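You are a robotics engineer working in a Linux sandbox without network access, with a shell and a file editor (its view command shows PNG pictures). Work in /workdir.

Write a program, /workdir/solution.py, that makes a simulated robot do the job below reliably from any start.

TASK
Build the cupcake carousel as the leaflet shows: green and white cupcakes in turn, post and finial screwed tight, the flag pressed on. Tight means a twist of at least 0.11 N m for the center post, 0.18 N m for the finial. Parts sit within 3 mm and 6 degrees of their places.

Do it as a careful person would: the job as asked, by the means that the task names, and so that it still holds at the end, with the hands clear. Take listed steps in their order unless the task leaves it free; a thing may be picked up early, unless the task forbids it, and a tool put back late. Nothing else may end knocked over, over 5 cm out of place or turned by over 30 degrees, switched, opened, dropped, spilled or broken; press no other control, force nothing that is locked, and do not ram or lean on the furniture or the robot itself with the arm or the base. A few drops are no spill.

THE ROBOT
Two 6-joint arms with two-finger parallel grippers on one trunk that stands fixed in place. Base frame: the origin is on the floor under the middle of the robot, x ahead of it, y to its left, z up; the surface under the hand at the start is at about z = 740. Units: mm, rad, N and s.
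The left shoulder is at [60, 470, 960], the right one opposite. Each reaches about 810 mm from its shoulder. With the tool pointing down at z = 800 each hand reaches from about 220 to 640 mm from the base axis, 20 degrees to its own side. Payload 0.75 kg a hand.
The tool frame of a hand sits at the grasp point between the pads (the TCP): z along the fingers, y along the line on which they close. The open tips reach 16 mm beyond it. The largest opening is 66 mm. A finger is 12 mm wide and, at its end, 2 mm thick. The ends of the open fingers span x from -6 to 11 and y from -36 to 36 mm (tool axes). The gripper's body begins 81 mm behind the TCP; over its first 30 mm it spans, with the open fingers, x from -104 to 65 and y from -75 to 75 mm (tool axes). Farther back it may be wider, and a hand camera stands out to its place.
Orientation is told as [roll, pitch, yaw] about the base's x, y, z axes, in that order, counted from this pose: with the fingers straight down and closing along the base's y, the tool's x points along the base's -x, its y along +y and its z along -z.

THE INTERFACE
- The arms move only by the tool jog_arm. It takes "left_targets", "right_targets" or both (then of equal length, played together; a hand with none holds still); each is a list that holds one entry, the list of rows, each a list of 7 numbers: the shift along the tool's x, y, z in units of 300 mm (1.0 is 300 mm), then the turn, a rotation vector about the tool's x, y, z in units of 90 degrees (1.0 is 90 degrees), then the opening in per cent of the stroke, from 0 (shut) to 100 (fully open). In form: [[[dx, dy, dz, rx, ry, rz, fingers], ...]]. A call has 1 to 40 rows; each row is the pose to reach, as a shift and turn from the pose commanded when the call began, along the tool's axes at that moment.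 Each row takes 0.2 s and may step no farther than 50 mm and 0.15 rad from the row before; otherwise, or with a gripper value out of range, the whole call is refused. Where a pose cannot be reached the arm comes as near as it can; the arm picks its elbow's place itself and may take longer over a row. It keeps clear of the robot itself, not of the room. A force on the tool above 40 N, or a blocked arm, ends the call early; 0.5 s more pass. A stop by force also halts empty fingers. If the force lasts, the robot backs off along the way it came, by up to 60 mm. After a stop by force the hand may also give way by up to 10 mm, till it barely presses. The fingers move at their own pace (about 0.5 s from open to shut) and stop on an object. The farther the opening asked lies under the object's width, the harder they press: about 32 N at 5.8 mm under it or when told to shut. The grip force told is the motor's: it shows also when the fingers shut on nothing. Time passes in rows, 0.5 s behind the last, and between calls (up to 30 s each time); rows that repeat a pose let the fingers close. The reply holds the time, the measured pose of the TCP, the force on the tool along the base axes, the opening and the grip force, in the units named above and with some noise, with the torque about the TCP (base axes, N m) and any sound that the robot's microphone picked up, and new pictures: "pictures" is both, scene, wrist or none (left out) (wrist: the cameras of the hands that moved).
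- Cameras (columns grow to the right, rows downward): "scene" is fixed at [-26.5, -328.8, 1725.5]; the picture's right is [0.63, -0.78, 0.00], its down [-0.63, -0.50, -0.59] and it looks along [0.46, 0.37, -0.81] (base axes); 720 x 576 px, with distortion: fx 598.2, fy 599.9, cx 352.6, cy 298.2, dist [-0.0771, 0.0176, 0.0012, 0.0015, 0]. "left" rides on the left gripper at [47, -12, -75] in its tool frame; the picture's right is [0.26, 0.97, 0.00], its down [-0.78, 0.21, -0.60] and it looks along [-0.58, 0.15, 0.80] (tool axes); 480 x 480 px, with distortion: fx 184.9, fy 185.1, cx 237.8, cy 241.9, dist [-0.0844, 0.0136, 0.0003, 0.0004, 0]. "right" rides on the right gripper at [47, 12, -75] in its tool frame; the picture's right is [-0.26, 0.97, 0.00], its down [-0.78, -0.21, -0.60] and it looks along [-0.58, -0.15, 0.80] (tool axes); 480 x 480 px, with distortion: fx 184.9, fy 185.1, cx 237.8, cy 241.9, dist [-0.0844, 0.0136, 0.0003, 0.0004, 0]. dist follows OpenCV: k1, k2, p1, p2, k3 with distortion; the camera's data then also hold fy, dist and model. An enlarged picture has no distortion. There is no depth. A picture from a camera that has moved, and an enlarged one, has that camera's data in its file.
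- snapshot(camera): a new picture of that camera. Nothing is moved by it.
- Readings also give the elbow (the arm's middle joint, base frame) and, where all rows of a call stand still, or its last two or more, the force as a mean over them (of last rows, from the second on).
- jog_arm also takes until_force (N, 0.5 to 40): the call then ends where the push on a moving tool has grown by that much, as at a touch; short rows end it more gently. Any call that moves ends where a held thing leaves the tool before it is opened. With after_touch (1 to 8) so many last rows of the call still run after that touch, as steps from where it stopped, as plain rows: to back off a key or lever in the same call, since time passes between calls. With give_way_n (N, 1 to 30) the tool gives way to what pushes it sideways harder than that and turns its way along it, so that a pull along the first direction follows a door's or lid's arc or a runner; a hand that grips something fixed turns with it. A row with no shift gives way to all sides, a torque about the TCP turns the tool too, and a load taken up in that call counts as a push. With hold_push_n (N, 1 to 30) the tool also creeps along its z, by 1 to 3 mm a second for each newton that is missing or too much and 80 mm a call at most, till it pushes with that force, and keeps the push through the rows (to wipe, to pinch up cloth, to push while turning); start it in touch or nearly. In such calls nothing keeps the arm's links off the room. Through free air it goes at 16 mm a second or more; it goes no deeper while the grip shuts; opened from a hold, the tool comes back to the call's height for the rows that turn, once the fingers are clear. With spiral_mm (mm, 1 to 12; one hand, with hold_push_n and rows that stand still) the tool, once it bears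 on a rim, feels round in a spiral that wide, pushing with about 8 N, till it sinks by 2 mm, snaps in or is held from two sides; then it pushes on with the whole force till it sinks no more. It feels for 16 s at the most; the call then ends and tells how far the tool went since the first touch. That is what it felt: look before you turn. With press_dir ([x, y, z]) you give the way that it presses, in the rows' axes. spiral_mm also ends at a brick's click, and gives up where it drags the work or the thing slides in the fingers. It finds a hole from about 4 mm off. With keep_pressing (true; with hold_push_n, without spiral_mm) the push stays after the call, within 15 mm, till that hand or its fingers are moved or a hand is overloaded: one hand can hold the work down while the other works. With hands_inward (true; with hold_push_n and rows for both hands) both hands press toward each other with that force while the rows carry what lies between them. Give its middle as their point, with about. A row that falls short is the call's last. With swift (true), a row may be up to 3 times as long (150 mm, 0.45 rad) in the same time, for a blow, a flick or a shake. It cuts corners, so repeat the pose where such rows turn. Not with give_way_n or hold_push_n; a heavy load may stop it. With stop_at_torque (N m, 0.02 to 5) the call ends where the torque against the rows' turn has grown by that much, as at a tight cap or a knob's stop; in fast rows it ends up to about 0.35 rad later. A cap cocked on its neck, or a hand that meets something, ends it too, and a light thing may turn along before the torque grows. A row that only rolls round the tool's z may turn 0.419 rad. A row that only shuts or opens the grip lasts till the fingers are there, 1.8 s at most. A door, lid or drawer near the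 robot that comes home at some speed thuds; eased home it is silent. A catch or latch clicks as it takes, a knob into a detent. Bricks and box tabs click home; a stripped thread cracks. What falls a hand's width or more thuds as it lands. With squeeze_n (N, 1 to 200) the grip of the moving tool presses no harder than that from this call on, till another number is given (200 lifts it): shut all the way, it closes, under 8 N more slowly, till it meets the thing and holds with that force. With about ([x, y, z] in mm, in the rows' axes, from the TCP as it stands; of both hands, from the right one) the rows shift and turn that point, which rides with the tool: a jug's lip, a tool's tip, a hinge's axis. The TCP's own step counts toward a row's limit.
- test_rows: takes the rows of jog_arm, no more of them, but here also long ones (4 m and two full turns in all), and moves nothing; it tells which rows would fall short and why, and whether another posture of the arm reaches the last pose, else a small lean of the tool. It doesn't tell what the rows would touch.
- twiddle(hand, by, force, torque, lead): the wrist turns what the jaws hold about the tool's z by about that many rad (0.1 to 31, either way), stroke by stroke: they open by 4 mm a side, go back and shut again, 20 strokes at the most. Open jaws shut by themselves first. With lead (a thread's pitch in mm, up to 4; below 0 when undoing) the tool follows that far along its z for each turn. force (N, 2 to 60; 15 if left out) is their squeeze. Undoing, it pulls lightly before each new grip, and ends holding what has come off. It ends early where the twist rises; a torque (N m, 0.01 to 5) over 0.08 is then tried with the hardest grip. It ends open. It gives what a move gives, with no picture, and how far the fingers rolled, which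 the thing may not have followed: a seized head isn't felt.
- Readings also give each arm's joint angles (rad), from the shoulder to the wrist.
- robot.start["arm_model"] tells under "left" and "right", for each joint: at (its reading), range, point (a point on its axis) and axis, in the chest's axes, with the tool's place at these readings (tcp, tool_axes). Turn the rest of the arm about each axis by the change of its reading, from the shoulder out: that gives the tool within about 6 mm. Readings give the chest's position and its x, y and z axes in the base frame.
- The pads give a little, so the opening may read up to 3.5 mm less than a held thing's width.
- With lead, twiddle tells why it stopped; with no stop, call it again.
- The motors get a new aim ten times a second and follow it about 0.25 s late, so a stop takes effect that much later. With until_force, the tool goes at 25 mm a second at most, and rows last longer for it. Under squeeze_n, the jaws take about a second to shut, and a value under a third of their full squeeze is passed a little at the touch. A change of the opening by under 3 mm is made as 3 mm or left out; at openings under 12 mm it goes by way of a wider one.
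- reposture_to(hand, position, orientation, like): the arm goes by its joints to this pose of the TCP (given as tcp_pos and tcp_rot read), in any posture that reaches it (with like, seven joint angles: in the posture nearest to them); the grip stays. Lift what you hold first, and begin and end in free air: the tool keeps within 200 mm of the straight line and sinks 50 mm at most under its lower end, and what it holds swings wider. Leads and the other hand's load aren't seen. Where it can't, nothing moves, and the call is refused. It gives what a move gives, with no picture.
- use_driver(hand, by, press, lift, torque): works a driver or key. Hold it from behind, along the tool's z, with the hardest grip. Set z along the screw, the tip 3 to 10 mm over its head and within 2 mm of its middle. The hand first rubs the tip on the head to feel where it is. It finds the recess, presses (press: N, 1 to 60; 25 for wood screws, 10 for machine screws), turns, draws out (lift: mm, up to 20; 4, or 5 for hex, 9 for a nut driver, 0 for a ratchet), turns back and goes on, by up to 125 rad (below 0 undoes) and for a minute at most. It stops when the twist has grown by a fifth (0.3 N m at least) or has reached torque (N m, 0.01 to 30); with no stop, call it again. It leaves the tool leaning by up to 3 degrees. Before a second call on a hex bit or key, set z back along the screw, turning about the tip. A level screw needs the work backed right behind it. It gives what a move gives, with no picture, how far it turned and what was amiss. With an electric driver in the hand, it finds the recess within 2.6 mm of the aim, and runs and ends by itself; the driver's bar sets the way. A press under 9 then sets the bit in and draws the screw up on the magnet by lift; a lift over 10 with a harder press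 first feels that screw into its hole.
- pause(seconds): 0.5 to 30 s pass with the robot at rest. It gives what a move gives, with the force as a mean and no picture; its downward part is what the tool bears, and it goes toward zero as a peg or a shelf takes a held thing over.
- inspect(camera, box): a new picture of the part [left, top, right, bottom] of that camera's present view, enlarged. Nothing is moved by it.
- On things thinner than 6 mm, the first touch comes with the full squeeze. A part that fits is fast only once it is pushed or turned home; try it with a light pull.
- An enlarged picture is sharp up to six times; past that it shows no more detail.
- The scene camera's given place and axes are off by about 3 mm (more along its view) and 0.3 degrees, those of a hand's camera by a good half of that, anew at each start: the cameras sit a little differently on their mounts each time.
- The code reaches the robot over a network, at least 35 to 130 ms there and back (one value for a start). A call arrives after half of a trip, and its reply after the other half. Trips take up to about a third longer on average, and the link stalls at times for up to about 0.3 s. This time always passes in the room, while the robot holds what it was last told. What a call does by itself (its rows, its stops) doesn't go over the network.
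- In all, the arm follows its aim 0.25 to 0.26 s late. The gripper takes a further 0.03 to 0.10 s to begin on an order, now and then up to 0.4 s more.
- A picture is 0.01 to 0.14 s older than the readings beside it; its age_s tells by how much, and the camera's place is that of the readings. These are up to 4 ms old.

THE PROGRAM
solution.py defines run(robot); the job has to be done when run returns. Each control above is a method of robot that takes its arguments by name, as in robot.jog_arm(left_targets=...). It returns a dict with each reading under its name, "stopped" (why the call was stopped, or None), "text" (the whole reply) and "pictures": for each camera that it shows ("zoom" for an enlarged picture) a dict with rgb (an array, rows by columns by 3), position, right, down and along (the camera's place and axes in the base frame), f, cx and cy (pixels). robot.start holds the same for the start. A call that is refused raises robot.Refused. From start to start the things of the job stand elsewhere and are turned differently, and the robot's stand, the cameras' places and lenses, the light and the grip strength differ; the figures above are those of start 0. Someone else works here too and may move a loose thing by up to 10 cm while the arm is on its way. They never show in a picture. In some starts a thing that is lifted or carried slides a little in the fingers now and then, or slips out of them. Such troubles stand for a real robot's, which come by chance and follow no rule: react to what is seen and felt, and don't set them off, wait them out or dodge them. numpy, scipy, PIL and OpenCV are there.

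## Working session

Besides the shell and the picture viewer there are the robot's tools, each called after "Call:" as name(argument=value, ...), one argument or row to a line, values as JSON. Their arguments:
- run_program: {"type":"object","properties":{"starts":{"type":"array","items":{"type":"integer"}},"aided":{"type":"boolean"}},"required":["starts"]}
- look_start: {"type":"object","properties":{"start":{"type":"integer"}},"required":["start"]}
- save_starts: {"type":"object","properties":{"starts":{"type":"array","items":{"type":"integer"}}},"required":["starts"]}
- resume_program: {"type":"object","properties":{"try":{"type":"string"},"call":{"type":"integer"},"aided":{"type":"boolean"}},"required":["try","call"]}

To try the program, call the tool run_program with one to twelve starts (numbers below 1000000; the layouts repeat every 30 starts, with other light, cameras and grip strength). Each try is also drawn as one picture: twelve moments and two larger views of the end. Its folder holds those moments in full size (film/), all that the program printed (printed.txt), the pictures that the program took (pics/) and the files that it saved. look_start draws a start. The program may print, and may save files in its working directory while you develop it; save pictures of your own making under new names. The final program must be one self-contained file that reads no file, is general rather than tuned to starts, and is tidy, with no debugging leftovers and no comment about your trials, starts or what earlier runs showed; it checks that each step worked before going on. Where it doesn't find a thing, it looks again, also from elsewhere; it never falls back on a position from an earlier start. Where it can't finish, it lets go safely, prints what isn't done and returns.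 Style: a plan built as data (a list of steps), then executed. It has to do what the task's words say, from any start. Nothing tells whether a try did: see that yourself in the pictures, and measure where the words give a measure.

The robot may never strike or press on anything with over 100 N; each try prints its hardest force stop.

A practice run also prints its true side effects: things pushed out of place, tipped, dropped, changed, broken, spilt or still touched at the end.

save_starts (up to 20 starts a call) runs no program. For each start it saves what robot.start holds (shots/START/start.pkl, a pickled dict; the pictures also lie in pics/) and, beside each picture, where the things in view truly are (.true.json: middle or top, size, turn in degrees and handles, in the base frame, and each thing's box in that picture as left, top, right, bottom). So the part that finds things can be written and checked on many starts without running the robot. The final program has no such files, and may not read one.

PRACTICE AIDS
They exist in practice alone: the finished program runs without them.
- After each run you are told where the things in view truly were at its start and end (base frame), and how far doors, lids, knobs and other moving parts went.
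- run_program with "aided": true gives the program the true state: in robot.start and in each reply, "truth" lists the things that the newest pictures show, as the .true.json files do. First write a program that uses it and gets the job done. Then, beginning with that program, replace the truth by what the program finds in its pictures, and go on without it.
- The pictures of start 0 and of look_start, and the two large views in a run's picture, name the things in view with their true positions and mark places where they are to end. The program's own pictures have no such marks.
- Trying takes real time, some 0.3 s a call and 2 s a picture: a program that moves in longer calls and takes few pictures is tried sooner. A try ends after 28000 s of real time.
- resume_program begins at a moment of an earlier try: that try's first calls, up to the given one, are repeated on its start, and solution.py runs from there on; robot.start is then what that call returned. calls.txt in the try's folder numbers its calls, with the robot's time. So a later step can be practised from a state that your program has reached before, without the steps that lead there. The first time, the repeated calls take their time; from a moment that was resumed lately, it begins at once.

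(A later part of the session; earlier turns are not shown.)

```bash
cd /workdir && cat dev/d_parts.py dev/e_find.py dev/x_log.py dev/x_hook.py
```

```text
# ---------------------------------------------------------------- the parts (z counts from a part's foot)

TABLE = 740.0
SIXTHS = np.arange(6) * 60 * DEG
SOCKETS, RINGS = 100 * level(SIXTHS), 67 * level(SIXTHS + 30 * DEG)


@dataclass(frozen=True, eq=False)
class Kind:
    name: str
    shape: Shape
    solids: list  # cylinders (x, y, radius, foot, top) that cover it
    probes: list  # points (x, y, z, material) that show its colours
    stand: float = TABLE  # the height of its foot where it waits
    holds: tuple = ()  # heights at which it may be taken, each with how far beyond the TCP that point then lies
    width: float = 0.0  # its width there
    squeeze: float = 200.0
    weight: float = 0.3
    period: float = 0.0  # the turn that maps it on itself; 0 if it is round
    lying: tuple = ()  # the height of its middle and the slant of its axis when it lies on its side
    play: float = 7.0  # the room left beside each finger when it is taken


def edge(points, material, inside):
    """Marks along a line where a patch of a material ends; inside is a point of that patch."""
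    points = np.array(points, float)
    middles, tangents = (points[1:] + points[:-1]) / 2, unit(np.diff(points, axis=0))
    return np.c_[middles, tangents, unit(middles - inside), np.full(len(middles), material)]


def ring(radius, height, material, offset=0.0):
    return [(x, y, height, material) for x, y, _ in radius * level(SIXTHS + offset)]


def canopy_marks():
    marks = []
    for angle, hole in zip(SIXTHS, SOCKETS + 15 * Z):
        marks.append(edge(hole + 4.6 * level(np.linspace(0, 2 * np.pi, 30)), HOLE, hole))
        border = np.linspace(86 * X + 15.3 * Z, 22 * X + 49.6 * Z, 70)
        inside = carry(spun(angle + 30 * DEG), border[35])
        marks += [edge(carry(spun(angle + side * DEG), border), GREEN, inside) for side in (15, 45)]
    return np.vstack(marks)


def cupcake(name, frosting, cake):
    shape = Shape([(0, 0, WHITE, [(0, 0), (15.2, 0), (20.6, 22), (0, 22)]),
                   (0, 0, cake, [(0, 22), (20.6, 22), (21.1, 24.5), (19.6, 28.5), (14, 32.5), (0, 32.5)]),
                   (0, 0, frosting, [(0, 33), (15.7, 33), (17.2, 36), (15.5, 41), (4, 53), (0, 53)])],
                  roughness=0.7)
    probes = ring(7, 44, frosting) + ring(33, 0, WOOD)[::2]
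    return Kind(name, shape, [(0, 0, 21, 0, 34), (0, 0, 16, 34, 53)], probes, holds=((25, 3), (26, 10)), width=42, squeeze=3.5,
                weight=0.2, lying=(19, 103 * DEG))


BASE = Kind(
    "base",
    Shape([(0, 0, WHITE, [(0, -15), (114.6, -15), (114.6, -1.5), (113.1, 0), (0, 0)])]
          + [(x, y, BRASS, [(17, 0), (19.1, 0), (22.85, 8.1), (20.45, 8.1), (17, 0), (19.1, 0)]) for x, y, _ in RINGS]
          + [(x, y, BRASS, [(0, 0), (7.65, 0), (7.65, 17.6), (6.95, 18.3), (0, 18.3)]) for x, y, _ in SOCKETS]),
    [(0, 0, 115, -16, 0)] + [(x, y, 23, 0, 8) for x, y, _ in RINGS] + [(x, y, 8, 0, 18) for x, y, _ in SOCKETS],
    ring(30, 0, WHITE) + ring(104, 0, WHITE, 30 * DEG) + ring(100, 12, BRASS) + ring(87, 5, BRASS, 30 * DEG),
    stand=756, period=60 * DEG)
POST = Kind(
    "center post",
    Shape([(0, 0, BRASS, [(0, 0), (9.9, 0), (9.9, 153), (5.9, 153), (5.9, 173.5), (4.6, 175), (0, 175)]),
           (0, 0, STEEL, [(0, 175), (4, 175), (4, 182.4), (3.2, 183.2), (0, 183.2)])]),
    [(0, 0, 10, 0, 153), (0, 0, 6, 153, 183)], [(0, 0, z, BRASS) for z in (15, 50, 85, 120, 145, 162)],
    stand=750, holds=((135, 0), (110, 0)), width=20, weight=2.0, lying=(10, 90 * DEG))
DRUM = Kind(
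    "drum",
    Shape([(0, 0, GREEN, [(0, 0), (20.8, 0), (20.8, 7), (18.5, 9), (0, 9)]),
           (0, 0, MIRROR, [(0, 9), (19.5, 9), (19.5, 111), (0, 111)]),
           (0, 0, GREEN, [(0, 111), (18.5, 111), (20.8, 113), (20.8, 120), (0, 120)])]),
    [(0, 0, 21, 0, 120)], ring(16, 119, GREEN) + ring(19, 4, GREEN)[::2],
    holds=((95, 0), (60, 4), (110, 8)), width=40, squeeze=20, weight=0.8, lying=(21, 90 * DEG))
GREEN_CUPCAKE, WHITE_CUPCAKE = cupcake("green cupcake", GREEN, CAKE), cupcake("white cupcake", WHITE, DARK)
POLE = Kind(
    "pole",
    Shape([(0, 0, BRASS, [(0, 0), (5.65, 0), (5.65, 114.5), (3.5, 114.5), (3.5, 128), (2.6, 130.7), (1, 132), (0, 132)])]),
    [(0, 0, 6, 0, 132)], [(0, 0, z, BRASS) for z in (25, 45, 65, 85, 105, 120)],
    stand=744, holds=((100, 3), (80, 3)), width=11.5, weight=0.5, lying=(6, 90 * DEG))
CANOPY = Kind(
    "canopy",
    Shape([(0, 0, WHITE, [(0, 12), (115.3, 12), (115.3, 15), (88, 15), (17.8, 50), (0, 50)]),
           (0, 0, BRASS, [(0, 50), (17.8, 50), (17.8, 68), (0, 68)])], canopy_marks()),
    [(0, 0, 116, 0, 16), (0, 0, 82, 16, 24), (0, 0, 66, 24, 32), (0, 0, 50, 32, 40), (0, 0, 34, 40, 47),
     (0, 0, 18, 47, 68)],
    [(0, 0, 62, BRASS)] * 2 + ring(68, 25, GREEN, 30 * DEG) + ring(68, 25, WHITE) + ring(105, 15, WHITE, 30 * DEG),
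    holds=((61, 8),), width=36, weight=2.0, period=60 * DEG)
FINIAL = Kind(
    "finial",
    Shape([(0, 0, BRASS, [(0, 0), (13.1, 0), (13.1, 8.9), (10.2, 9.4), (10.2, 10.1), (11.9, 11.6), (13.6, 14.7),
                          (13.6, 17.5), (11.6, 22.4), (2.5, 26.6), (2.5, 35), (1.3, 36.8), (0, 36.8)])]),
    [(0, 0, 13.5, 0, 24), (0, 0, 3, 24, 37)], [(0, 0, 12, BRASS)] + ring(8, 5, BRASS)[::2] + ring(8, 17, BRASS)[1::2],
    holds=((16, 7),), width=27, weight=0.6, lying=(14, 83 * DEG))
FLAG = Kind(
    "flag",
    Shape([(0, 0, WHITE, [(0, 0), (6.5, 0), (6.5, 15), (2.1, 17), (2.1, 55), (3, 57), (1.2, 60), (0, 60)])],
          np.vstack([edge(np.linspace(root, (37, 0, 45), 35), ORANGE, (14, 0, 45)) for root in ((3, 0, 55), (3, 0, 35))])),
    [(0, 0, 6.5, 0, 17), (0, 0, 3, 17, 60), (10, 0, 5, 37, 54), (20, 0, 5, 40, 51), (32, 0, 5, 43, 48)],
    [(0, 0, 11, WHITE), (8, 0, 45, ORANGE), (0, 0, 6, WHITE), (16, 0, 45, ORANGE)] + ring(16, 0, WOOD)[::2],
    stand=750, holds=((11, 9),), width=13, weight=0.1, period=2 * np.pi, lying=(5, 94 * DEG))


# ---------------------------------------------------------------- finding parts

class Placed:
    """A pose that rides on a parent's and that a fit may change."""

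    def __init__(self, offset=np.eye(4), parent=None):
        self.offset, self.parent, self.change = offset, parent, np.zeros(6)

    @property
    def pose(self):
        local = self.offset @ nudge(self.change)
        return local if self.parent is None else self.parent.pose @ local

    def ride_on(self, parent, pose=None):
        pose = self.pose if pose is None else pose
        self.parent, self.change[:] = parent, 0
        self.offset = pose if parent is None else inverse(parent.pose) @ pose

    def keep_change(self):
        self.ride_on(self.parent)


class Part(Placed):
    def __init__(self, kind, pose):
        super().__init__(pose)
        self.kind, self.done = kind, False

    def freedom(self, shift, rise=0.0, tilt=0.0, spin=0.15):
        """How far its pose may be off, as an unknown of a fit."""
        if slant(self.pose) > 45 * DEG and self.parent is None:
            return self.change, [rise + 2, shift, shift, spin, tilt + 0.05, spin * (self.kind is FLAG)]
        return self.change, [shift, shift, rise, tilt, tilt, spin * bool(self.kind.period)]

    def gap_to(self, others):
        """The room between it and other parts, roughly."""
        own = balls_of(self.kind)
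        return (distances(carry(self.pose, own[:, :3]), solids_of(others)) - own[:, 3:]).min(initial=1000)

    def hull(self):
        return carry(self.pose, np.vstack([(x, y, z) + radius * level(np.arange(12) * 30 * DEG)
                                           for x, y, radius, *ends in self.kind.solids for z in ends]))


@functools.lru_cache(None)
def balls_of(kind):
    """Balls (x, y, z, radius) that stand for a part: rings of them for a wide piece, a row for a slim one."""
    balls = []
    for x, y, radius, foot, top in kind.solids:
        inset = min(radius, (top - foot) / 2)
        heights = np.linspace(foot + inset, top - inset, int((top - foot) / (radius + 8)) + 1)
        if radius < 25:
            balls += [(x, y, z, radius) for z in heights]
        else:
            count = int(radius / 4)
            rim = (radius - 9) * level(np.arange(count) * 2 * np.pi / count)
            balls += [(x + dx, y + dy, z, 9) for z in heights for dx, dy, _ in rim]
    return np.array(balls, float)


def solids_of(parts):
    """Rows of middle, axis, radius and half length of the cylinders that cover the parts."""
    return np.array([(*carry(pose, (x, y, (foot + top) / 2)), *pose[:3, 2], radius, (top - foot) / 2)
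                     for part in parts for pose in [part.pose]
                     for x, y, radius, foot, top in part.kind.solids]).reshape(-1, 8)


def distances(points, solids):
    """From each point to each cylinder; below zero inside it."""
    middles, axes = solids[:, :3], solids[:, 3:6]
    along = points @ axes.T - (middles * axes).sum(1)
    square = (points ** 2).sum(-1)[..., None] - 2 * points @ middles.T + (middles ** 2).sum(1) - along ** 2
    side, end = np.sqrt(np.maximum(square, 0)) - solids[:, 6], np.abs(along) - solids[:, 7]
    return np.hypot(np.maximum(side, 0), np.maximum(end, 0)) + np.minimum(np.maximum(side, end), 0)


def resting_poses(kind, lying):
    """The ways in which a kind may rest on the table's point (0, 0)."""
    if lying:
        height, tilt = kind.lying
        count = 12 if kind.shape.radius < 40 else 36
        return (spun(np.arange(count) * 2 * np.pi / count) @ frame(Z * (TABLE + height), about(1, tilt))
                @ frame(-kind.shape.middle))
    count = {0: 1, 60 * DEG: 8}.get(kind.period, 18)
    return spun(np.arange(count) * kind.period / count) @ frame(Z * kind.stand)


def likeness(views, fresh, kind, rest, places):
    """How well the colours fit a kind at each of these places, from 0 to 1; only fresh pixels count."""
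    probes = [probe for probe in kind.probes if probe[3] != WOOD or slant(rest) < 0.1]
    backs = [inverse(view.pose) for view in views]
    total, alive = np.zeros(len(places)), np.arange(len(places))
    for count, (*point, material) in enumerate(probes, 1):
        votes, seen = 0.02, 0.1
        for view, back, unexplained in zip(views, backs, fresh):
            local = np.float32(carry(back, places[alive] + carry(rest, point)))
            pixels = view.pixels(local)
            weight = view.sees(pixels, unexplained) * np.minimum(view.focal[0] / length(local), 1) ** 2
            votes, seen = votes + view.sample(view.map(material, True), pixels) * weight / 1000, seen + weight
        total[alive] += votes / seen
        alive = alive[total[alive] > 0.3 * count - 0.06 * (count - 1) ** 1.2 - 0.05]
    return total / len(probes)


def find(views, kind, count, known, area, lying=False):
    """The likeliest parts of a kind that the views show in an area, besides the known ones, with their scores."""
    step = 7 if kind.shape.radius > 100 else 5
    (x0, y0), (x1, y1) = area
    places = np.array(np.meshgrid(np.arange(x0, x1, step), np.arange(y0, y1, step), 0.0)).reshape(3, -1).T
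    fresh = [view.open.copy() for view in views]
    for (view, unexplained), part in itertools.product(zip(views, fresh), known):
        view.mask(part.hull(), unexplained)
    rests = resting_poses(kind, lying)
    scores = np.array([likeness(views, fresh, kind, rest, places) for rest in rests])
    best, candidates = scores.max(0), []
    for _ in range(60):
        index = best.argmax()
        if best[index] < 0.25 or len(candidates) >= 2 * count + 5 or sum(score > 0.45 for score, _ in candidates) > count:
            break
        ways = scores[:, index].argmax() - np.arange(0, len(rests), 2 if len(rests) < 15 else len(rests) // 2)
        parts = [Part(kind, frame(places[index]) @ rests[way]) for way in ways]
        if parts[0].gap_to(known) > -8:
            sharpest = sorted(views, key=lambda view: -view.sharpness(places[index] + TABLE * Z))[:6]
            rated = [(agreement(fit(sharpest, [part], [part.freedom(8)], (7, 3, 2), known)[:, 0]), part) for part in parts]
            match, part = max(rated, key=lambda pair: pair[0])
            candidates.append((match * np.sqrt(best[index]), part))
        best[length(places - places[index]) < max(kind.solids[0][2], 14)] = 0
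    found = []
    for score, part in sorted(candidates, key=lambda pair: -pair[0]):
        if part.gap_to([*known, *(other for _, other in found)]) > -5:
            part.keep_change()
            found.append((score, part))
    return found[:count]

# ---- dev only: logging
import pickle as _pickle, time as _time, traceback as _tb, json as _json, glob as _glob
np.set_printoptions(precision=2, suppress=True, linewidth=220)
_T0=_time.time(); _NOTE=open('note.txt','a') if __name__!='prog' else None
class Rec:
    def __init__(s, robot, log=True):
        s.robot=robot; s.start=robot.start; s.Refused=robot.Refused; s.n=0; s.t=0; s.f=open('log.pkl','wb'); s.truth=None
        s.put('start',{},robot.start); globals()['REC']=s
    def put(s,name,kw,rep):
        r=dict(rep)
        if r.get('pictures'): r['pictures']={c:{k:v for k,v in p.items() if k!='rgb'} for c,p in r['pictures'].items()}
        if r.get('truth'): s.truth=r['truth']
        s.t=r.get('time_s',s.t)
        _pickle.dump(dict(n=s.n,name=name,kw=kw,rep=r,aims=[(a.aim,a.push) for a in globals().get('ARMS',[])]),s.f); s.f.flush()
    def __getattr__(s,name):
        def call(**kw):
            s.n+=1
            try: rep=getattr(s.robot,name)(**kw)
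            except s.Refused as e:
                note('REFUSED',name,e); s.put(name,kw,dict(refused=str(e))); raise
            s.put(name,kw,rep); return rep
        return call
def note(*a):
    r=globals().get('REC')
    print('[%d %.0fs r%.0f c%.0f]'%(r.n if r else 0,r.t if r else 0,_time.time()-_T0,_time.process_time()),*a,file=_NOTE,flush=True)
def which_start(robot):
    for s in range(30):
        try: j=_json.load(open(f'/workdir/shots/{s}/pics/000_scene.json'))
        except Exception: continue
        if np.allclose(j['position'],robot.start['pictures']['scene']['position'],atol=.2): return s

# ---- dev only: hooks
LAST={}
def _draw(outlines,h=300):
    v=outlines[0].view; im=(v.rgb[...,::-1]*(0.7+0.3*v.open[...,None])).astype(np.uint8).copy()
    for o in outlines:
        for p,m,w,s in zip(o.pixels,o.misses,o.weight,o.noise):
            cv2.circle(im,tuple(int(x) for x in p*16),16,(0,0,255) if w<0.3 else (255,0,0) if abs(m)<2*s else (0,255,255),-1,cv2.LINE_AA,4)
    return cv2.resize(im,(im.shape[1]*480//im.shape[0],480),interpolation=cv2.INTER_AREA)
_fit=fit
def fit(views,parts,*a,**k):
    O=_fit(views,parts,*a,**k)
    if len(views)<=3:
        sc=agreement(O[:,0])
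        if sc>=LAST.get('best',-1) or len(parts)>1: LAST.update(best=sc,O=O)
    return O
def _fmt(x):
    if isinstance(x,Arm): return x.side
    if isinstance(x,Part): return x.kind.name
    if isinstance(x,Kind): return x.name
    if isinstance(x,Seat): return 'seat%s'%(x.pose[:3,3].round())
    if isinstance(x,np.ndarray) and x.shape==(4,4): return 'T%s lean%.0f'%(x[:3,3].round(1),np.arccos(-x[2,2])/DEG*np.sign(-x[2,0]))
    if isinstance(x,tuple): return '('+' '.join(_fmt(y) for y in x)+')'
    if isinstance(x,(float,np.floating)): return '%.2f'%x
    if isinstance(x,list): return '[%d]'%len(x)
    return str(x)
def hook(cls,name,after=None,pic=False,quiet=False):
    f=getattr(cls,name)
    def g(self,*a,**k):
        if pic: LAST.clear()
        try: r=f(self,*a,**k)
        except Trouble as e: note(name,*[_fmt(x) for x in a],'RAISES',e); raise
        if not quiet: note(name,*[_fmt(x) for x in a],'->',_fmt(r),after(self,*a) if after else '')
        if pic and 'O' in LAST: cv2.imwrite('v%04d_%s.jpg'%(REC.n,name[6:]),np.hstack([_draw(o) for o in LAST['O']]),[cv2.IMWRITE_JPEG_QUALITY,85]); LAST.clear()
        return r
    setattr(cls,name,g)
def _rel(seat,part): 
    return 'off%s tilt%s'%((part.pose[:3,3]-seat.pose[:3,3]).round(1),(part.pose[:2,2]/DEG).round(1))
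def _truth(part):
    m=carry(part.pose,part.kind.shape.middle); t=min(REC.truth or [dict(centre=[0,0,0],name='')],key=lambda t:length(m-t['centre']))
    return 'mid%s true %s%s'%(m.round(1),t['name'][-6:],(t['centre']-m).round())
def _grip(arm):
    c=change_of(inverse(arm.pose)@arm.grip.pose); return 'grip%s%s gap%.1f'%(c[:3].round(1),(c[3:]/DEG).round(1),arm.gap)
SEAT=[None]
hook(Eyes,'check_part',lambda s,a,p:_truth(p),True)
hook(Eyes,'check_grip',lambda s,a:_grip(a),True)
hook(Eyes,'check_seat',lambda s,a,p,st:_rel(st,p)+' '+_grip(a)+' trim%s base%s '%((a.trim*[1,1,1,57,57,57]).round(1),s.base.pose[:2,3].round(1))+_truth(p),True)
hook(Eyes,'take_stock',lambda s,v:[(p.kind.name[:3],*p.pose[:2,3].round().astype(int).tolist()) for p in s.room.parts])
hook(Eyes,'calibrate',lambda s:s.base.pose[:3,3]); hook(Room,'choose'); hook(Room,'placing'); hook(Room,'go',quiet=True)
hook(Hands,'shut_on',lambda s,a,p,q:'gap %.1f force %.1f'%(a.gap,a.reply[a.side+'_finger_force'])); hook(Hands,'press',lambda s,a,f:_rel(SEAT[0],a.load))
hook(Hands,'let_go'); hook(Arm,'send',quiet=True); hook(Arm,'home_in')
_line=Arm.line_to
def line_to(self,*poses,**k):
    r=_line(self,*poses,**k)
    if self.load and SEAT[0] and length(self.load.pose[:2,3]-SEAT[0].pose[:2,3])<15:
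        note('  line err',(self.pose[:3,3]-poses[-1][:3,3]).round(1),_rel(SEAT[0],self.load),'F',self.reply[self.side+'_wrist_force'],[l for l in self.reply['text'].split('\n') if 'sound' in l or 'hear' in l] or '')
    return r
Arm.line_to=line_to
_hover=Hands.hover
def hover(self,arm,seat): SEAT[0]=seat; return _hover(self,arm,seat)
Hands.hover=hover
```

Call:
run_program(
  starts=[0,13,3,11,1,18,2,5],
  aided=true,
)

```text
start 0: the program ran to its end; ended at 497 s after 287 calls; force stops 0; side effects: none; picture: runs/010_start0/film.png
truly, at the start (base frame, mm): mirror drum middle [402.0, -385.0, 800.0], turned -19.0 degrees; mini cupcake middle [293.0, 491.0, 766.0], turned -105.0 degrees; mini cupcake middle [458.0, 324.0, 766.0], turned -32.0 degrees; mini cupcake middle [473.0, 415.0, 766.0], turned -27.0 degrees; mini cupcake middle [321.0, 328.0, 766.0], turned -22.0 degrees; mini cupcake middle [397.0, 608.0, 766.0], turned 66.0 degrees; mini cupcake middle [640.0, 635.0, 766.0], turned 119.0 degrees; twisted pole middle [572.0, 512.0, 810.0], turned -84.0 degrees; twisted pole middle [577.0, 472.0, 810.0], turned -84.0 degrees; twisted pole middle [581.0, 432.0, 810.0], turned -84.0 degrees; twisted pole middle [585.0, 392.0, 810.0], turned -84.0 degrees; twisted pole middle [590.0, 353.0, 810.0], turned -84.0 degrees; twisted pole middle [594.0, 313.0, 810.0], turned -84.0 degrees; striped canopy middle [571.0, -174.0, 774.0], turned 178.0 degrees; center post middle [284.0, -45.0, 842.0], turned -75.0 degrees; finial middle [291.0, 9.0, 754.0], turned 171.0 degrees
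truly, at the end (base frame, mm): mirror drum middle [445.0, 150.0, 820.0], turned -34.0 degrees; mini cupcake middle [293.0, 491.0, 766.0], turned -105.0 degrees; mini cupcake middle [458.0, 324.0, 766.0], turned -32.0 degrees; mini cupcake middle [473.0, 415.0, 766.0], turned -27.0 degrees; mini cupcake middle [321.0, 328.0, 766.0], turned -22.0 degrees; mini cupcake middle [397.0, 608.0, 766.0], turned 66.0 degrees; mini cupcake middle [640.0, 635.0, 766.0], turned 119.0 degrees; twisted pole middle [572.0, 512.0, 810.0], turned -84.0 degrees; twisted pole middle [577.0, 472.0, 810.0], turned -84.0 degrees; twisted pole middle [581.0, 432.0, 810.0], turned -84.0 degrees; twisted pole middle [585.0, 392.0, 810.0], turned -84.0 degrees; twisted pole middle [590.0, 353.0, 810.0], turned -84.0 degrees; twisted pole middle [594.0, 313.0, 810.0], turned -84.0 degrees; striped canopy middle [571.0, -174.0, 774.0], turned 178.0 degrees; center post middle [445.0, 150.0, 852.0], turned -67.0 degrees; finial middle [291.0, 9.0, 754.0], turned 171.0 degrees

start 13: the program ran to its end; ended at 483 s after 281 calls; force stops 0; side effects: none; picture: runs/010_start13/film.png
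truly, at the start (base frame, mm): mirror drum middle [285.0, -443.0, 800.0], turned -154.0 degrees; mini cupcake middle [410.0, 372.0, 766.0], turned 135.0 degrees; mini cupcake middle [286.0, 41.0, 766.0], turned 19.0 degrees; mini cupcake middle [623.0, 198.0, 766.0], turned -82.0 degrees; mini cupcake middle [289.0, 151.0, 766.0], turned -104.0 degrees; mini cupcake middle [395.0, 489.0, 766.0], turned -31.0 degrees; mini cupcake middle [637.0, 348.0, 766.0], turned 57.0 degrees; twisted pole middle [535.0, 415.0, 810.0], turned -89.0 degrees; twisted pole middle [535.0, 375.0, 810.0], turned -89.0 degrees; twisted pole middle [536.0, 335.0, 810.0], turned -89.0 degrees; twisted pole middle [537.0, 295.0, 810.0], turned -89.0 degrees; twisted pole middle [538.0, 255.0, 810.0], turned -89.0 degrees; twisted pole middle [539.0, 215.0, 810.0], turned -89.0 degrees; striped canopy middle [541.0, -272.0, 774.0], turned -85.0 degrees; center post middle [285.0, -189.0, 842.0], turned -75.0 degrees; finial middle [275.0, -233.0, 764.0], turned -31.0 degrees
truly, at the end (base frame, mm): mirror drum middle [445.0, 50.0, 820.0], turned 43.0 degrees; mini cupcake middle [410.0, 372.0, 766.0], turned 135.0 degrees; mini cupcake middle [286.0, 41.0, 766.0], turned 19.0 degrees; mini cupcake middle [623.0, 198.0, 766.0], turned -82.0 degrees; mini cupcake middle [289.0, 151.0, 766.0], turned -104.0 degrees; mini cupcake middle [395.0, 489.0, 766.0], turned -31.0 degrees; mini cupcake middle [637.0, 348.0, 766.0], turned 57.0 degrees; twisted pole middle [535.0, 415.0, 810.0], turned -89.0 degrees; twisted pole middle [535.0, 375.0, 810.0], turned -89.0 degrees; twisted pole middle [536.0, 335.0, 810.0], turned -89.0 degrees; twisted pole middle [537.0, 295.0, 810.0], turned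 -89.0 degrees; twisted pole middle [538.0, 255.0, 810.0], turned -89.0 degrees; twisted pole middle [539.0, 215.0, 810.0], turned -89.0 degrees; striped canopy middle [541.0, -272.0, 774.0], turned -85.0 degrees; center post middle [445.0, 50.0, 852.0], turned -37.0 degrees; finial middle [279.0, -230.0, 764.0], turned 40.0 degrees

start 3: the program ran to its end; ended at 308 s after 173 calls; force stops 0; side effects: none; picture: runs/010_start3/film.png
truly, at the start (base frame, mm): mirror drum middle [304.0, -380.0, 800.0], turned 41.0 degrees; mini cupcake middle [275.0, 152.0, 766.0], turned 105.0 degrees; mini cupcake middle [426.0, 456.0, 766.0], turned -60.0 degrees; mini cupcake middle [636.0, 263.0, 766.0], turned -44.0 degrees; mini cupcake middle [316.0, 342.0, 766.0], turned -92.0 degrees; mini cupcake middle [632.0, 374.0, 766.0], turned -161.0 degrees; mini cupcake middle [291.0, 418.0, 766.0], turned -137.0 degrees; twisted pole middle [543.0, 512.0, 810.0], turned -100.0 degrees; twisted pole middle [536.0, 473.0, 810.0], turned -100.0 degrees; twisted pole middle [529.0, 433.0, 810.0], turned -100.0 degrees; twisted pole middle [523.0, 394.0, 810.0], turned -100.0 degrees; twisted pole middle [516.0, 354.0, 810.0], turned -100.0 degrees; twisted pole middle [509.0, 315.0, 810.0], turned -100.0 degrees; striped canopy middle [551.0, -207.0, 774.0], turned 128.0 degrees; center post middle [333.0, -90.0, 842.0], turned -93.0 degrees; finial middle [277.0, -250.0, 753.0], turned 178.0 degrees
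truly, at the end (base frame, mm): mirror drum middle [304.0, -380.0, 800.0], turned 41.0 degrees; mini cupcake middle [275.0, 152.0, 766.0], turned 105.0 degrees; mini cupcake middle [426.0, 456.0, 766.0], turned -60.0 degrees; mini cupcake middle [636.0, 263.0, 766.0], turned -44.0 degrees; mini cupcake middle [316.0, 342.0, 766.0], turned -92.0 degrees; mini cupcake middle [632.0, 374.0, 766.0], turned -161.0 degrees; mini cupcake middle [291.0, 418.0, 766.0], turned -137.0 degrees; twisted pole middle [543.0, 512.0, 810.0], turned -100.0 degrees; twisted pole middle [536.0, 473.0, 810.0], turned -100.0 degrees; twisted pole middle [529.0, 433.0, 810.0], turned -100.0 degrees; twisted pole middle [523.0, 394.0, 810.0], turned -100.0 degrees; twisted pole middle [516.0, 354.0, 810.0], turned -100.0 degrees; twisted pole middle [509.0, 315.0, 810.0], turned -100.0 degrees; striped canopy middle [551.0, -207.0, 774.0], turned 128.0 degrees; center post middle [445.0, 100.0, 852.0], turned -83.0 degrees; finial middle [280.0, -278.0, 754.0], turned -108.0 degrees
crash

start 11: the program ran to its end; ended at 507 s after 278 calls; force stops 0; side effects: none; picture: runs/010_start11/film.png
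truly, at the start (base frame, mm): mirror drum middle [337.0, -303.0, 800.0], turned -25.0 degrees; mini cupcake middle [286.0, 324.0, 766.0], turned -18.0 degrees; mini cupcake middle [278.0, 121.0, 766.0], turned -52.0 degrees; mini cupcake middle [620.0, 73.0, 766.0], turned -71.0 degrees; mini cupcake middle [484.0, 273.0, 766.0], turned -24.0 degrees; mini cupcake middle [662.0, 410.0, 766.0], turned -80.0 degrees; mini cupcake middle [360.0, 470.0, 766.0], turned 117.0 degrees; twisted pole middle [573.0, 478.0, 810.0], turned -90.0 degrees; twisted pole middle [572.0, 438.0, 810.0], turned -90.0 degrees; twisted pole middle [572.0, 398.0, 810.0], turned -90.0 degrees; twisted pole middle [572.0, 358.0, 810.0], turned -90.0 degrees; twisted pole middle [572.0, 318.0, 810.0], turned -90.0 degrees; twisted pole middle [571.0, 278.0, 810.0], turned -90.0 degrees; striped canopy middle [581.0, -171.0, 774.0], turned -9.0 degrees; center post middle [348.0, -85.0, 842.0], turned -103.0 degrees; finial middle [408.0, -201.0, 754.0], turned 120.0 degrees
truly, at the end (base frame, mm): mirror drum middle [337.0, -303.0, 800.0], turned -25.0 degrees; mini cupcake middle [286.0, 324.0, 766.0], turned -18.0 degrees; mini cupcake middle [278.0, 121.0, 766.0], turned -52.0 degrees; mini cupcake middle [620.0, 73.0, 766.0], turned -71.0 degrees; mini cupcake middle [484.0, 273.0, 766.0], turned -24.0 degrees; mini cupcake middle [662.0, 410.0, 766.0], turned -80.0 degrees; mini cupcake middle [360.0, 470.0, 766.0], turned 117.0 degrees; twisted pole middle [573.0, 478.0, 810.0], turned -90.0 degrees; twisted pole middle [572.0, 438.0, 810.0], turned -90.0 degrees; twisted pole middle [572.0, 398.0, 810.0], turned -90.0 degrees; twisted pole middle [572.0, 358.0, 810.0],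 turned -90.0 degrees; twisted pole middle [572.0, 318.0, 810.0], turned -90.0 degrees; twisted pole middle [571.0, 278.0, 810.0], turned -90.0 degrees; striped canopy middle [581.0, -171.0, 774.0], turned -9.0 degrees; center post middle [445.0, 100.0, 852.0], turned -79.0 degrees; finial middle [406.0, -198.0, 754.0], turned -23.0 degrees
crash

start 1: the program ran to its end; ended at 433 s after 252 calls; force stops 0; side effects: none; picture: runs/010_start1/film.png
truly, at the start (base frame, mm): mirror drum middle [393.0, -438.0, 800.0], turned -4.0 degrees; mini cupcake middle [688.0, 207.0, 766.0], turned -174.0 degrees; mini cupcake middle [476.0, 348.0, 766.0], turned -16.0 degrees; mini cupcake middle [368.0, 277.0, 766.0], turned 134.0 degrees; mini cupcake middle [388.0, 172.0, 766.0], turned -165.0 degrees; mini cupcake middle [340.0, 387.0, 766.0], turned -75.0 degrees; mini cupcake middle [482.0, 229.0, 766.0], turned -93.0 degrees; twisted pole middle [590.0, 370.0, 810.0], turned -85.0 degrees; twisted pole middle [593.0, 330.0, 810.0], turned -85.0 degrees; twisted pole middle [597.0, 290.0, 810.0], turned -85.0 degrees; twisted pole middle [600.0, 250.0, 810.0], turned -85.0 degrees; twisted pole middle [604.0, 211.0, 810.0], turned -85.0 degrees; twisted pole middle [607.0, 171.0, 810.0], turned -85.0 degrees; striped canopy middle [589.0, -303.0, 774.0], turned 8.0 degrees; center post middle [376.0, -183.0, 842.0], turned -100.0 degrees; finial middle [308.0, -74.0, 754.0], turned -178.0 degrees
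truly, at the end (base frame, mm): mirror drum middle [393.0, -438.0, 800.0], turned -4.0 degrees; mini cupcake middle [688.0, 207.0, 766.0], turned -174.0 degrees; mini cupcake middle [529.0, -57.0, 786.0], turned -102.0 degrees; mini cupcake middle [562.0, -1.0, 786.0], turned 94.0 degrees; mini cupcake middle [529.0, 59.0, 786.0], turned 157.0 degrees; mini cupcake middle [462.0, -58.0, 786.0], turned -155.0 degrees; mini cupcake middle [482.0, 229.0, 766.0], turned -93.0 degrees; twisted pole middle [590.0, 370.0, 810.0], turned -85.0 degrees; twisted pole middle [593.0, 330.0, 810.0], turned -85.0 degrees; twisted pole middle [597.0, 290.0, 810.0], turned -85.0 degrees; twisted pole middle [600.0, 250.0, 810.0], turned -85.0 degrees; twisted pole middle [604.0, 211.0, 810.0], turned -85.0 degrees; twisted pole middle [607.0, 171.0, 810.0], turned -85.0 degrees; striped canopy middle [589.0, -303.0, 774.0], turned 8.0 degrees; center post middle [376.0, -183.0, 842.0], turned -100.0 degrees; finial middle [308.0, -74.0, 754.0], turned -178.0 degrees
crash

start 18: the program ran to its end; ended at 309 s after 160 calls; force stops 1, the hardest at 40 N; side effects: cc cake2 is still touched; picture: runs/010_start18/film.png
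truly, at the start (base frame, mm): mirror drum middle [391.0, -514.0, 800.0], turned -170.0 degrees; mini cupcake middle [475.0, 446.0, 766.0], turned 155.0 degrees; mini cupcake middle [558.0, 464.0, 766.0], turned -39.0 degrees; mini cupcake middle [383.0, 1.0, 766.0], turned 176.0 degrees; mini cupcake middle [511.0, 175.0, 766.0], turned -122.0 degrees; mini cupcake middle [401.0, 182.0, 766.0], turned 91.0 degrees; mini cupcake middle [455.0, 307.0, 766.0], turned -161.0 degrees; twisted pole middle [719.0, 297.0, 810.0], turned -110.0 degrees; twisted pole middle [705.0, 259.0, 810.0], turned -110.0 degrees; twisted pole middle [691.0, 222.0, 810.0], turned -110.0 degrees; twisted pole middle [678.0, 184.0, 810.0], turned -110.0 degrees; twisted pole middle [664.0, 147.0, 810.0], turned -110.0 degrees; twisted pole middle [650.0, 109.0, 810.0], turned -110.0 degrees; striped canopy middle [599.0, -339.0, 774.0], turned 168.0 degrees; center post middle [410.0, -244.0, 842.0], turned -91.0 degrees; finial middle [454.0, -520.0, 754.0], turned -72.0 degrees
truly, at the end (base frame, mm): mirror drum middle [391.0, -514.0, 800.0], turned -170.0 degrees; mini cupcake middle [475.0, 446.0, 766.0], turned 155.0 degrees; mini cupcake middle [558.0, 464.0, 766.0], turned -39.0 degrees; mini cupcake middle [386.0, 4.0, 796.0], turned 173.0 degrees; mini cupcake middle [511.0, 175.0, 766.0], turned -122.0 degrees; mini cupcake middle [401.0, 182.0, 766.0], turned 91.0 degrees; mini cupcake middle [455.0, 307.0, 766.0], turned -161.0 degrees; twisted pole middle [719.0, 297.0, 810.0], turned -110.0 degrees; twisted pole middle [705.0, 259.0, 810.0], turned -110.0 degrees; twisted pole middle [691.0, 222.0, 810.0], turned -110.0 degrees; twisted pole middle [678.0, 184.0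, 810.0], turned -110.0 degrees; twisted pole middle [664.0, 147.0, 810.0], turned -110.0 degrees; twisted pole middle [650.0, 109.0, 810.0], turned -110.0 degrees; striped canopy middle [599.0, -339.0, 774.0], turned 168.0 degrees; center post middle [410.0, -244.0, 842.0], turned -91.0 degrees; finial middle [454.0, -520.0, 754.0], turned -72.0 degrees
crash

start 2: the program ran to its end; ended at 373 s after 390 calls; force stops 0; side effects: cc pole3 is still touched; picture: runs/010_start2/film.png
truly, at the start (base frame, mm): mirror drum middle [345.0, -413.0, 800.0], turned 51.0 degrees; mini cupcake middle [468.0, 551.0, 766.0], turned -138.0 degrees; mini cupcake middle [611.0, 12.0, 766.0], turned -147.0 degrees; mini cupcake middle [436.0, 310.0, 766.0], turned 81.0 degrees; mini cupcake middle [351.0, 302.0, 766.0], turned 3.0 degrees; mini cupcake middle [561.0, 525.0, 766.0], turned -32.0 degrees; mini cupcake middle [646.0, 270.0, 766.0], turned 70.0 degrees; twisted pole middle [554.0, 410.0, 810.0], turned -87.0 degrees; twisted pole middle [556.0, 370.0, 810.0], turned -87.0 degrees; twisted pole middle [558.0, 330.0, 810.0], turned -87.0 degrees; twisted pole middle [560.0, 290.0, 810.0], turned -87.0 degrees; twisted pole middle [562.0, 250.0, 810.0], turned -87.0 degrees; twisted pole middle [564.0, 210.0, 810.0], turned -87.0 degrees; striped canopy middle [581.0, -260.0, 774.0], turned -79.0 degrees; center post middle [330.0, -188.0, 842.0], turned -100.0 degrees; finial middle [272.0, -13.0, 754.0], turned 165.0 degrees
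truly, at the end (base frame, mm): mirror drum middle [345.0, -413.0, 800.0], turned 51.0 degrees; mini cupcake middle [468.0, 551.0, 766.0], turned -138.0 degrees; mini cupcake middle [611.0, 12.0, 766.0], turned -147.0 degrees; mini cupcake middle [436.0, 310.0, 766.0], turned 81.0 degrees; mini cupcake middle [351.0, 302.0, 766.0], turned 3.0 degrees; mini cupcake middle [561.0, 525.0, 766.0], turned -32.0 degrees; mini cupcake middle [646.0, 270.0, 766.0], turned 70.0 degrees; twisted pole middle [554.0, 410.0, 810.0], turned -87.0 degrees; twisted pole middle [556.0, 370.0, 810.0], turned -87.0 degrees; twisted pole middle [558.0, 330.0, 810.0], turned -87.0 degrees; twisted pole middle [532.0, 100.0, 840.0], turned -170.0 degrees; twisted pole middle [562.0, 250.0, 810.0], turned -87.0 degrees; twisted pole middle [532.0, 0.0, 828.0], turned -146.0 degrees; striped canopy middle [581.0, -260.0, 774.0], turned -79.0 degrees; center post middle [330.0, -188.0, 842.0], turned -100.0 degrees; finial middle [272.0, -13.0, 754.0], turned 165.0 degrees
crash

start 5: the program ran to its end; ended at 712 s after 588 calls; force stops 0; side effects: none; picture: runs/010_start5/film.png
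truly, at the start (base frame, mm): mirror drum middle [387.0, -341.0, 800.0], turned 24.0 degrees; mini cupcake middle [626.0, 554.0, 766.0], turned 69.0 degrees; mini cupcake middle [464.0, 352.0, 766.0], turned 131.0 degrees; mini cupcake middle [333.0, 241.0, 766.0], turned 67.0 degrees; mini cupcake middle [467.0, 436.0, 766.0], turned -117.0 degrees; mini cupcake middle [689.0, 292.0, 766.0], turned 174.0 degrees; mini cupcake middle [478.0, 501.0, 766.0], turned -177.0 degrees; twisted pole middle [610.0, 475.0, 810.0], turned -90.0 degrees; twisted pole middle [610.0, 435.0, 810.0], turned -90.0 degrees; twisted pole middle [610.0, 395.0, 810.0], turned -90.0 degrees; twisted pole middle [610.0, 355.0, 810.0], turned -90.0 degrees; twisted pole middle [610.0, 315.0, 810.0], turned -90.0 degrees; twisted pole middle [610.0, 275.0, 810.0], turned -90.0 degrees; striped canopy middle [587.0, -316.0, 774.0], turned -115.0 degrees; center post middle [370.0, -99.0, 842.0], turned -92.0 degrees; finial middle [293.0, -50.0, 754.0], turned -174.0 degrees
truly, at the end (base frame, mm): mirror drum middle [387.0, -341.0, 800.0], turned 24.0 degrees; mini cupcake middle [626.0, 554.0, 766.0], turned 69.0 degrees; mini cupcake middle [464.0, 352.0, 766.0], turned 131.0 degrees; mini cupcake middle [333.0, 241.0, 766.0], turned 67.0 degrees; mini cupcake middle [467.0, 436.0, 766.0], turned -117.0 degrees; mini cupcake middle [689.0, 292.0, 766.0], turned 174.0 degrees; mini cupcake middle [478.0, 501.0, 766.0], turned -177.0 degrees; twisted pole middle [582.0, 50.0, 828.0], turned -45.0 degrees; twisted pole middle [495.0, 200.0, 828.0], turned -98.0 degrees; twisted pole middle [582.0, 150.0, 828.0], turned 167.0 degrees; twisted pole middle [495.0, 0.0, 828.0], turned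 -52.0 degrees; twisted pole middle [409.0, 50.0, 828.0], turned -81.0 degrees; twisted pole middle [409.0, 150.0, 828.0], turned -83.0 degrees; striped canopy middle [585.0, -309.0, 774.0], turned -114.0 degrees; center post middle [370.0, -99.0, 842.0], turned -92.0 degrees; finial middle [293.0, -50.0, 754.0], turned -174.0 degrees
crash
```

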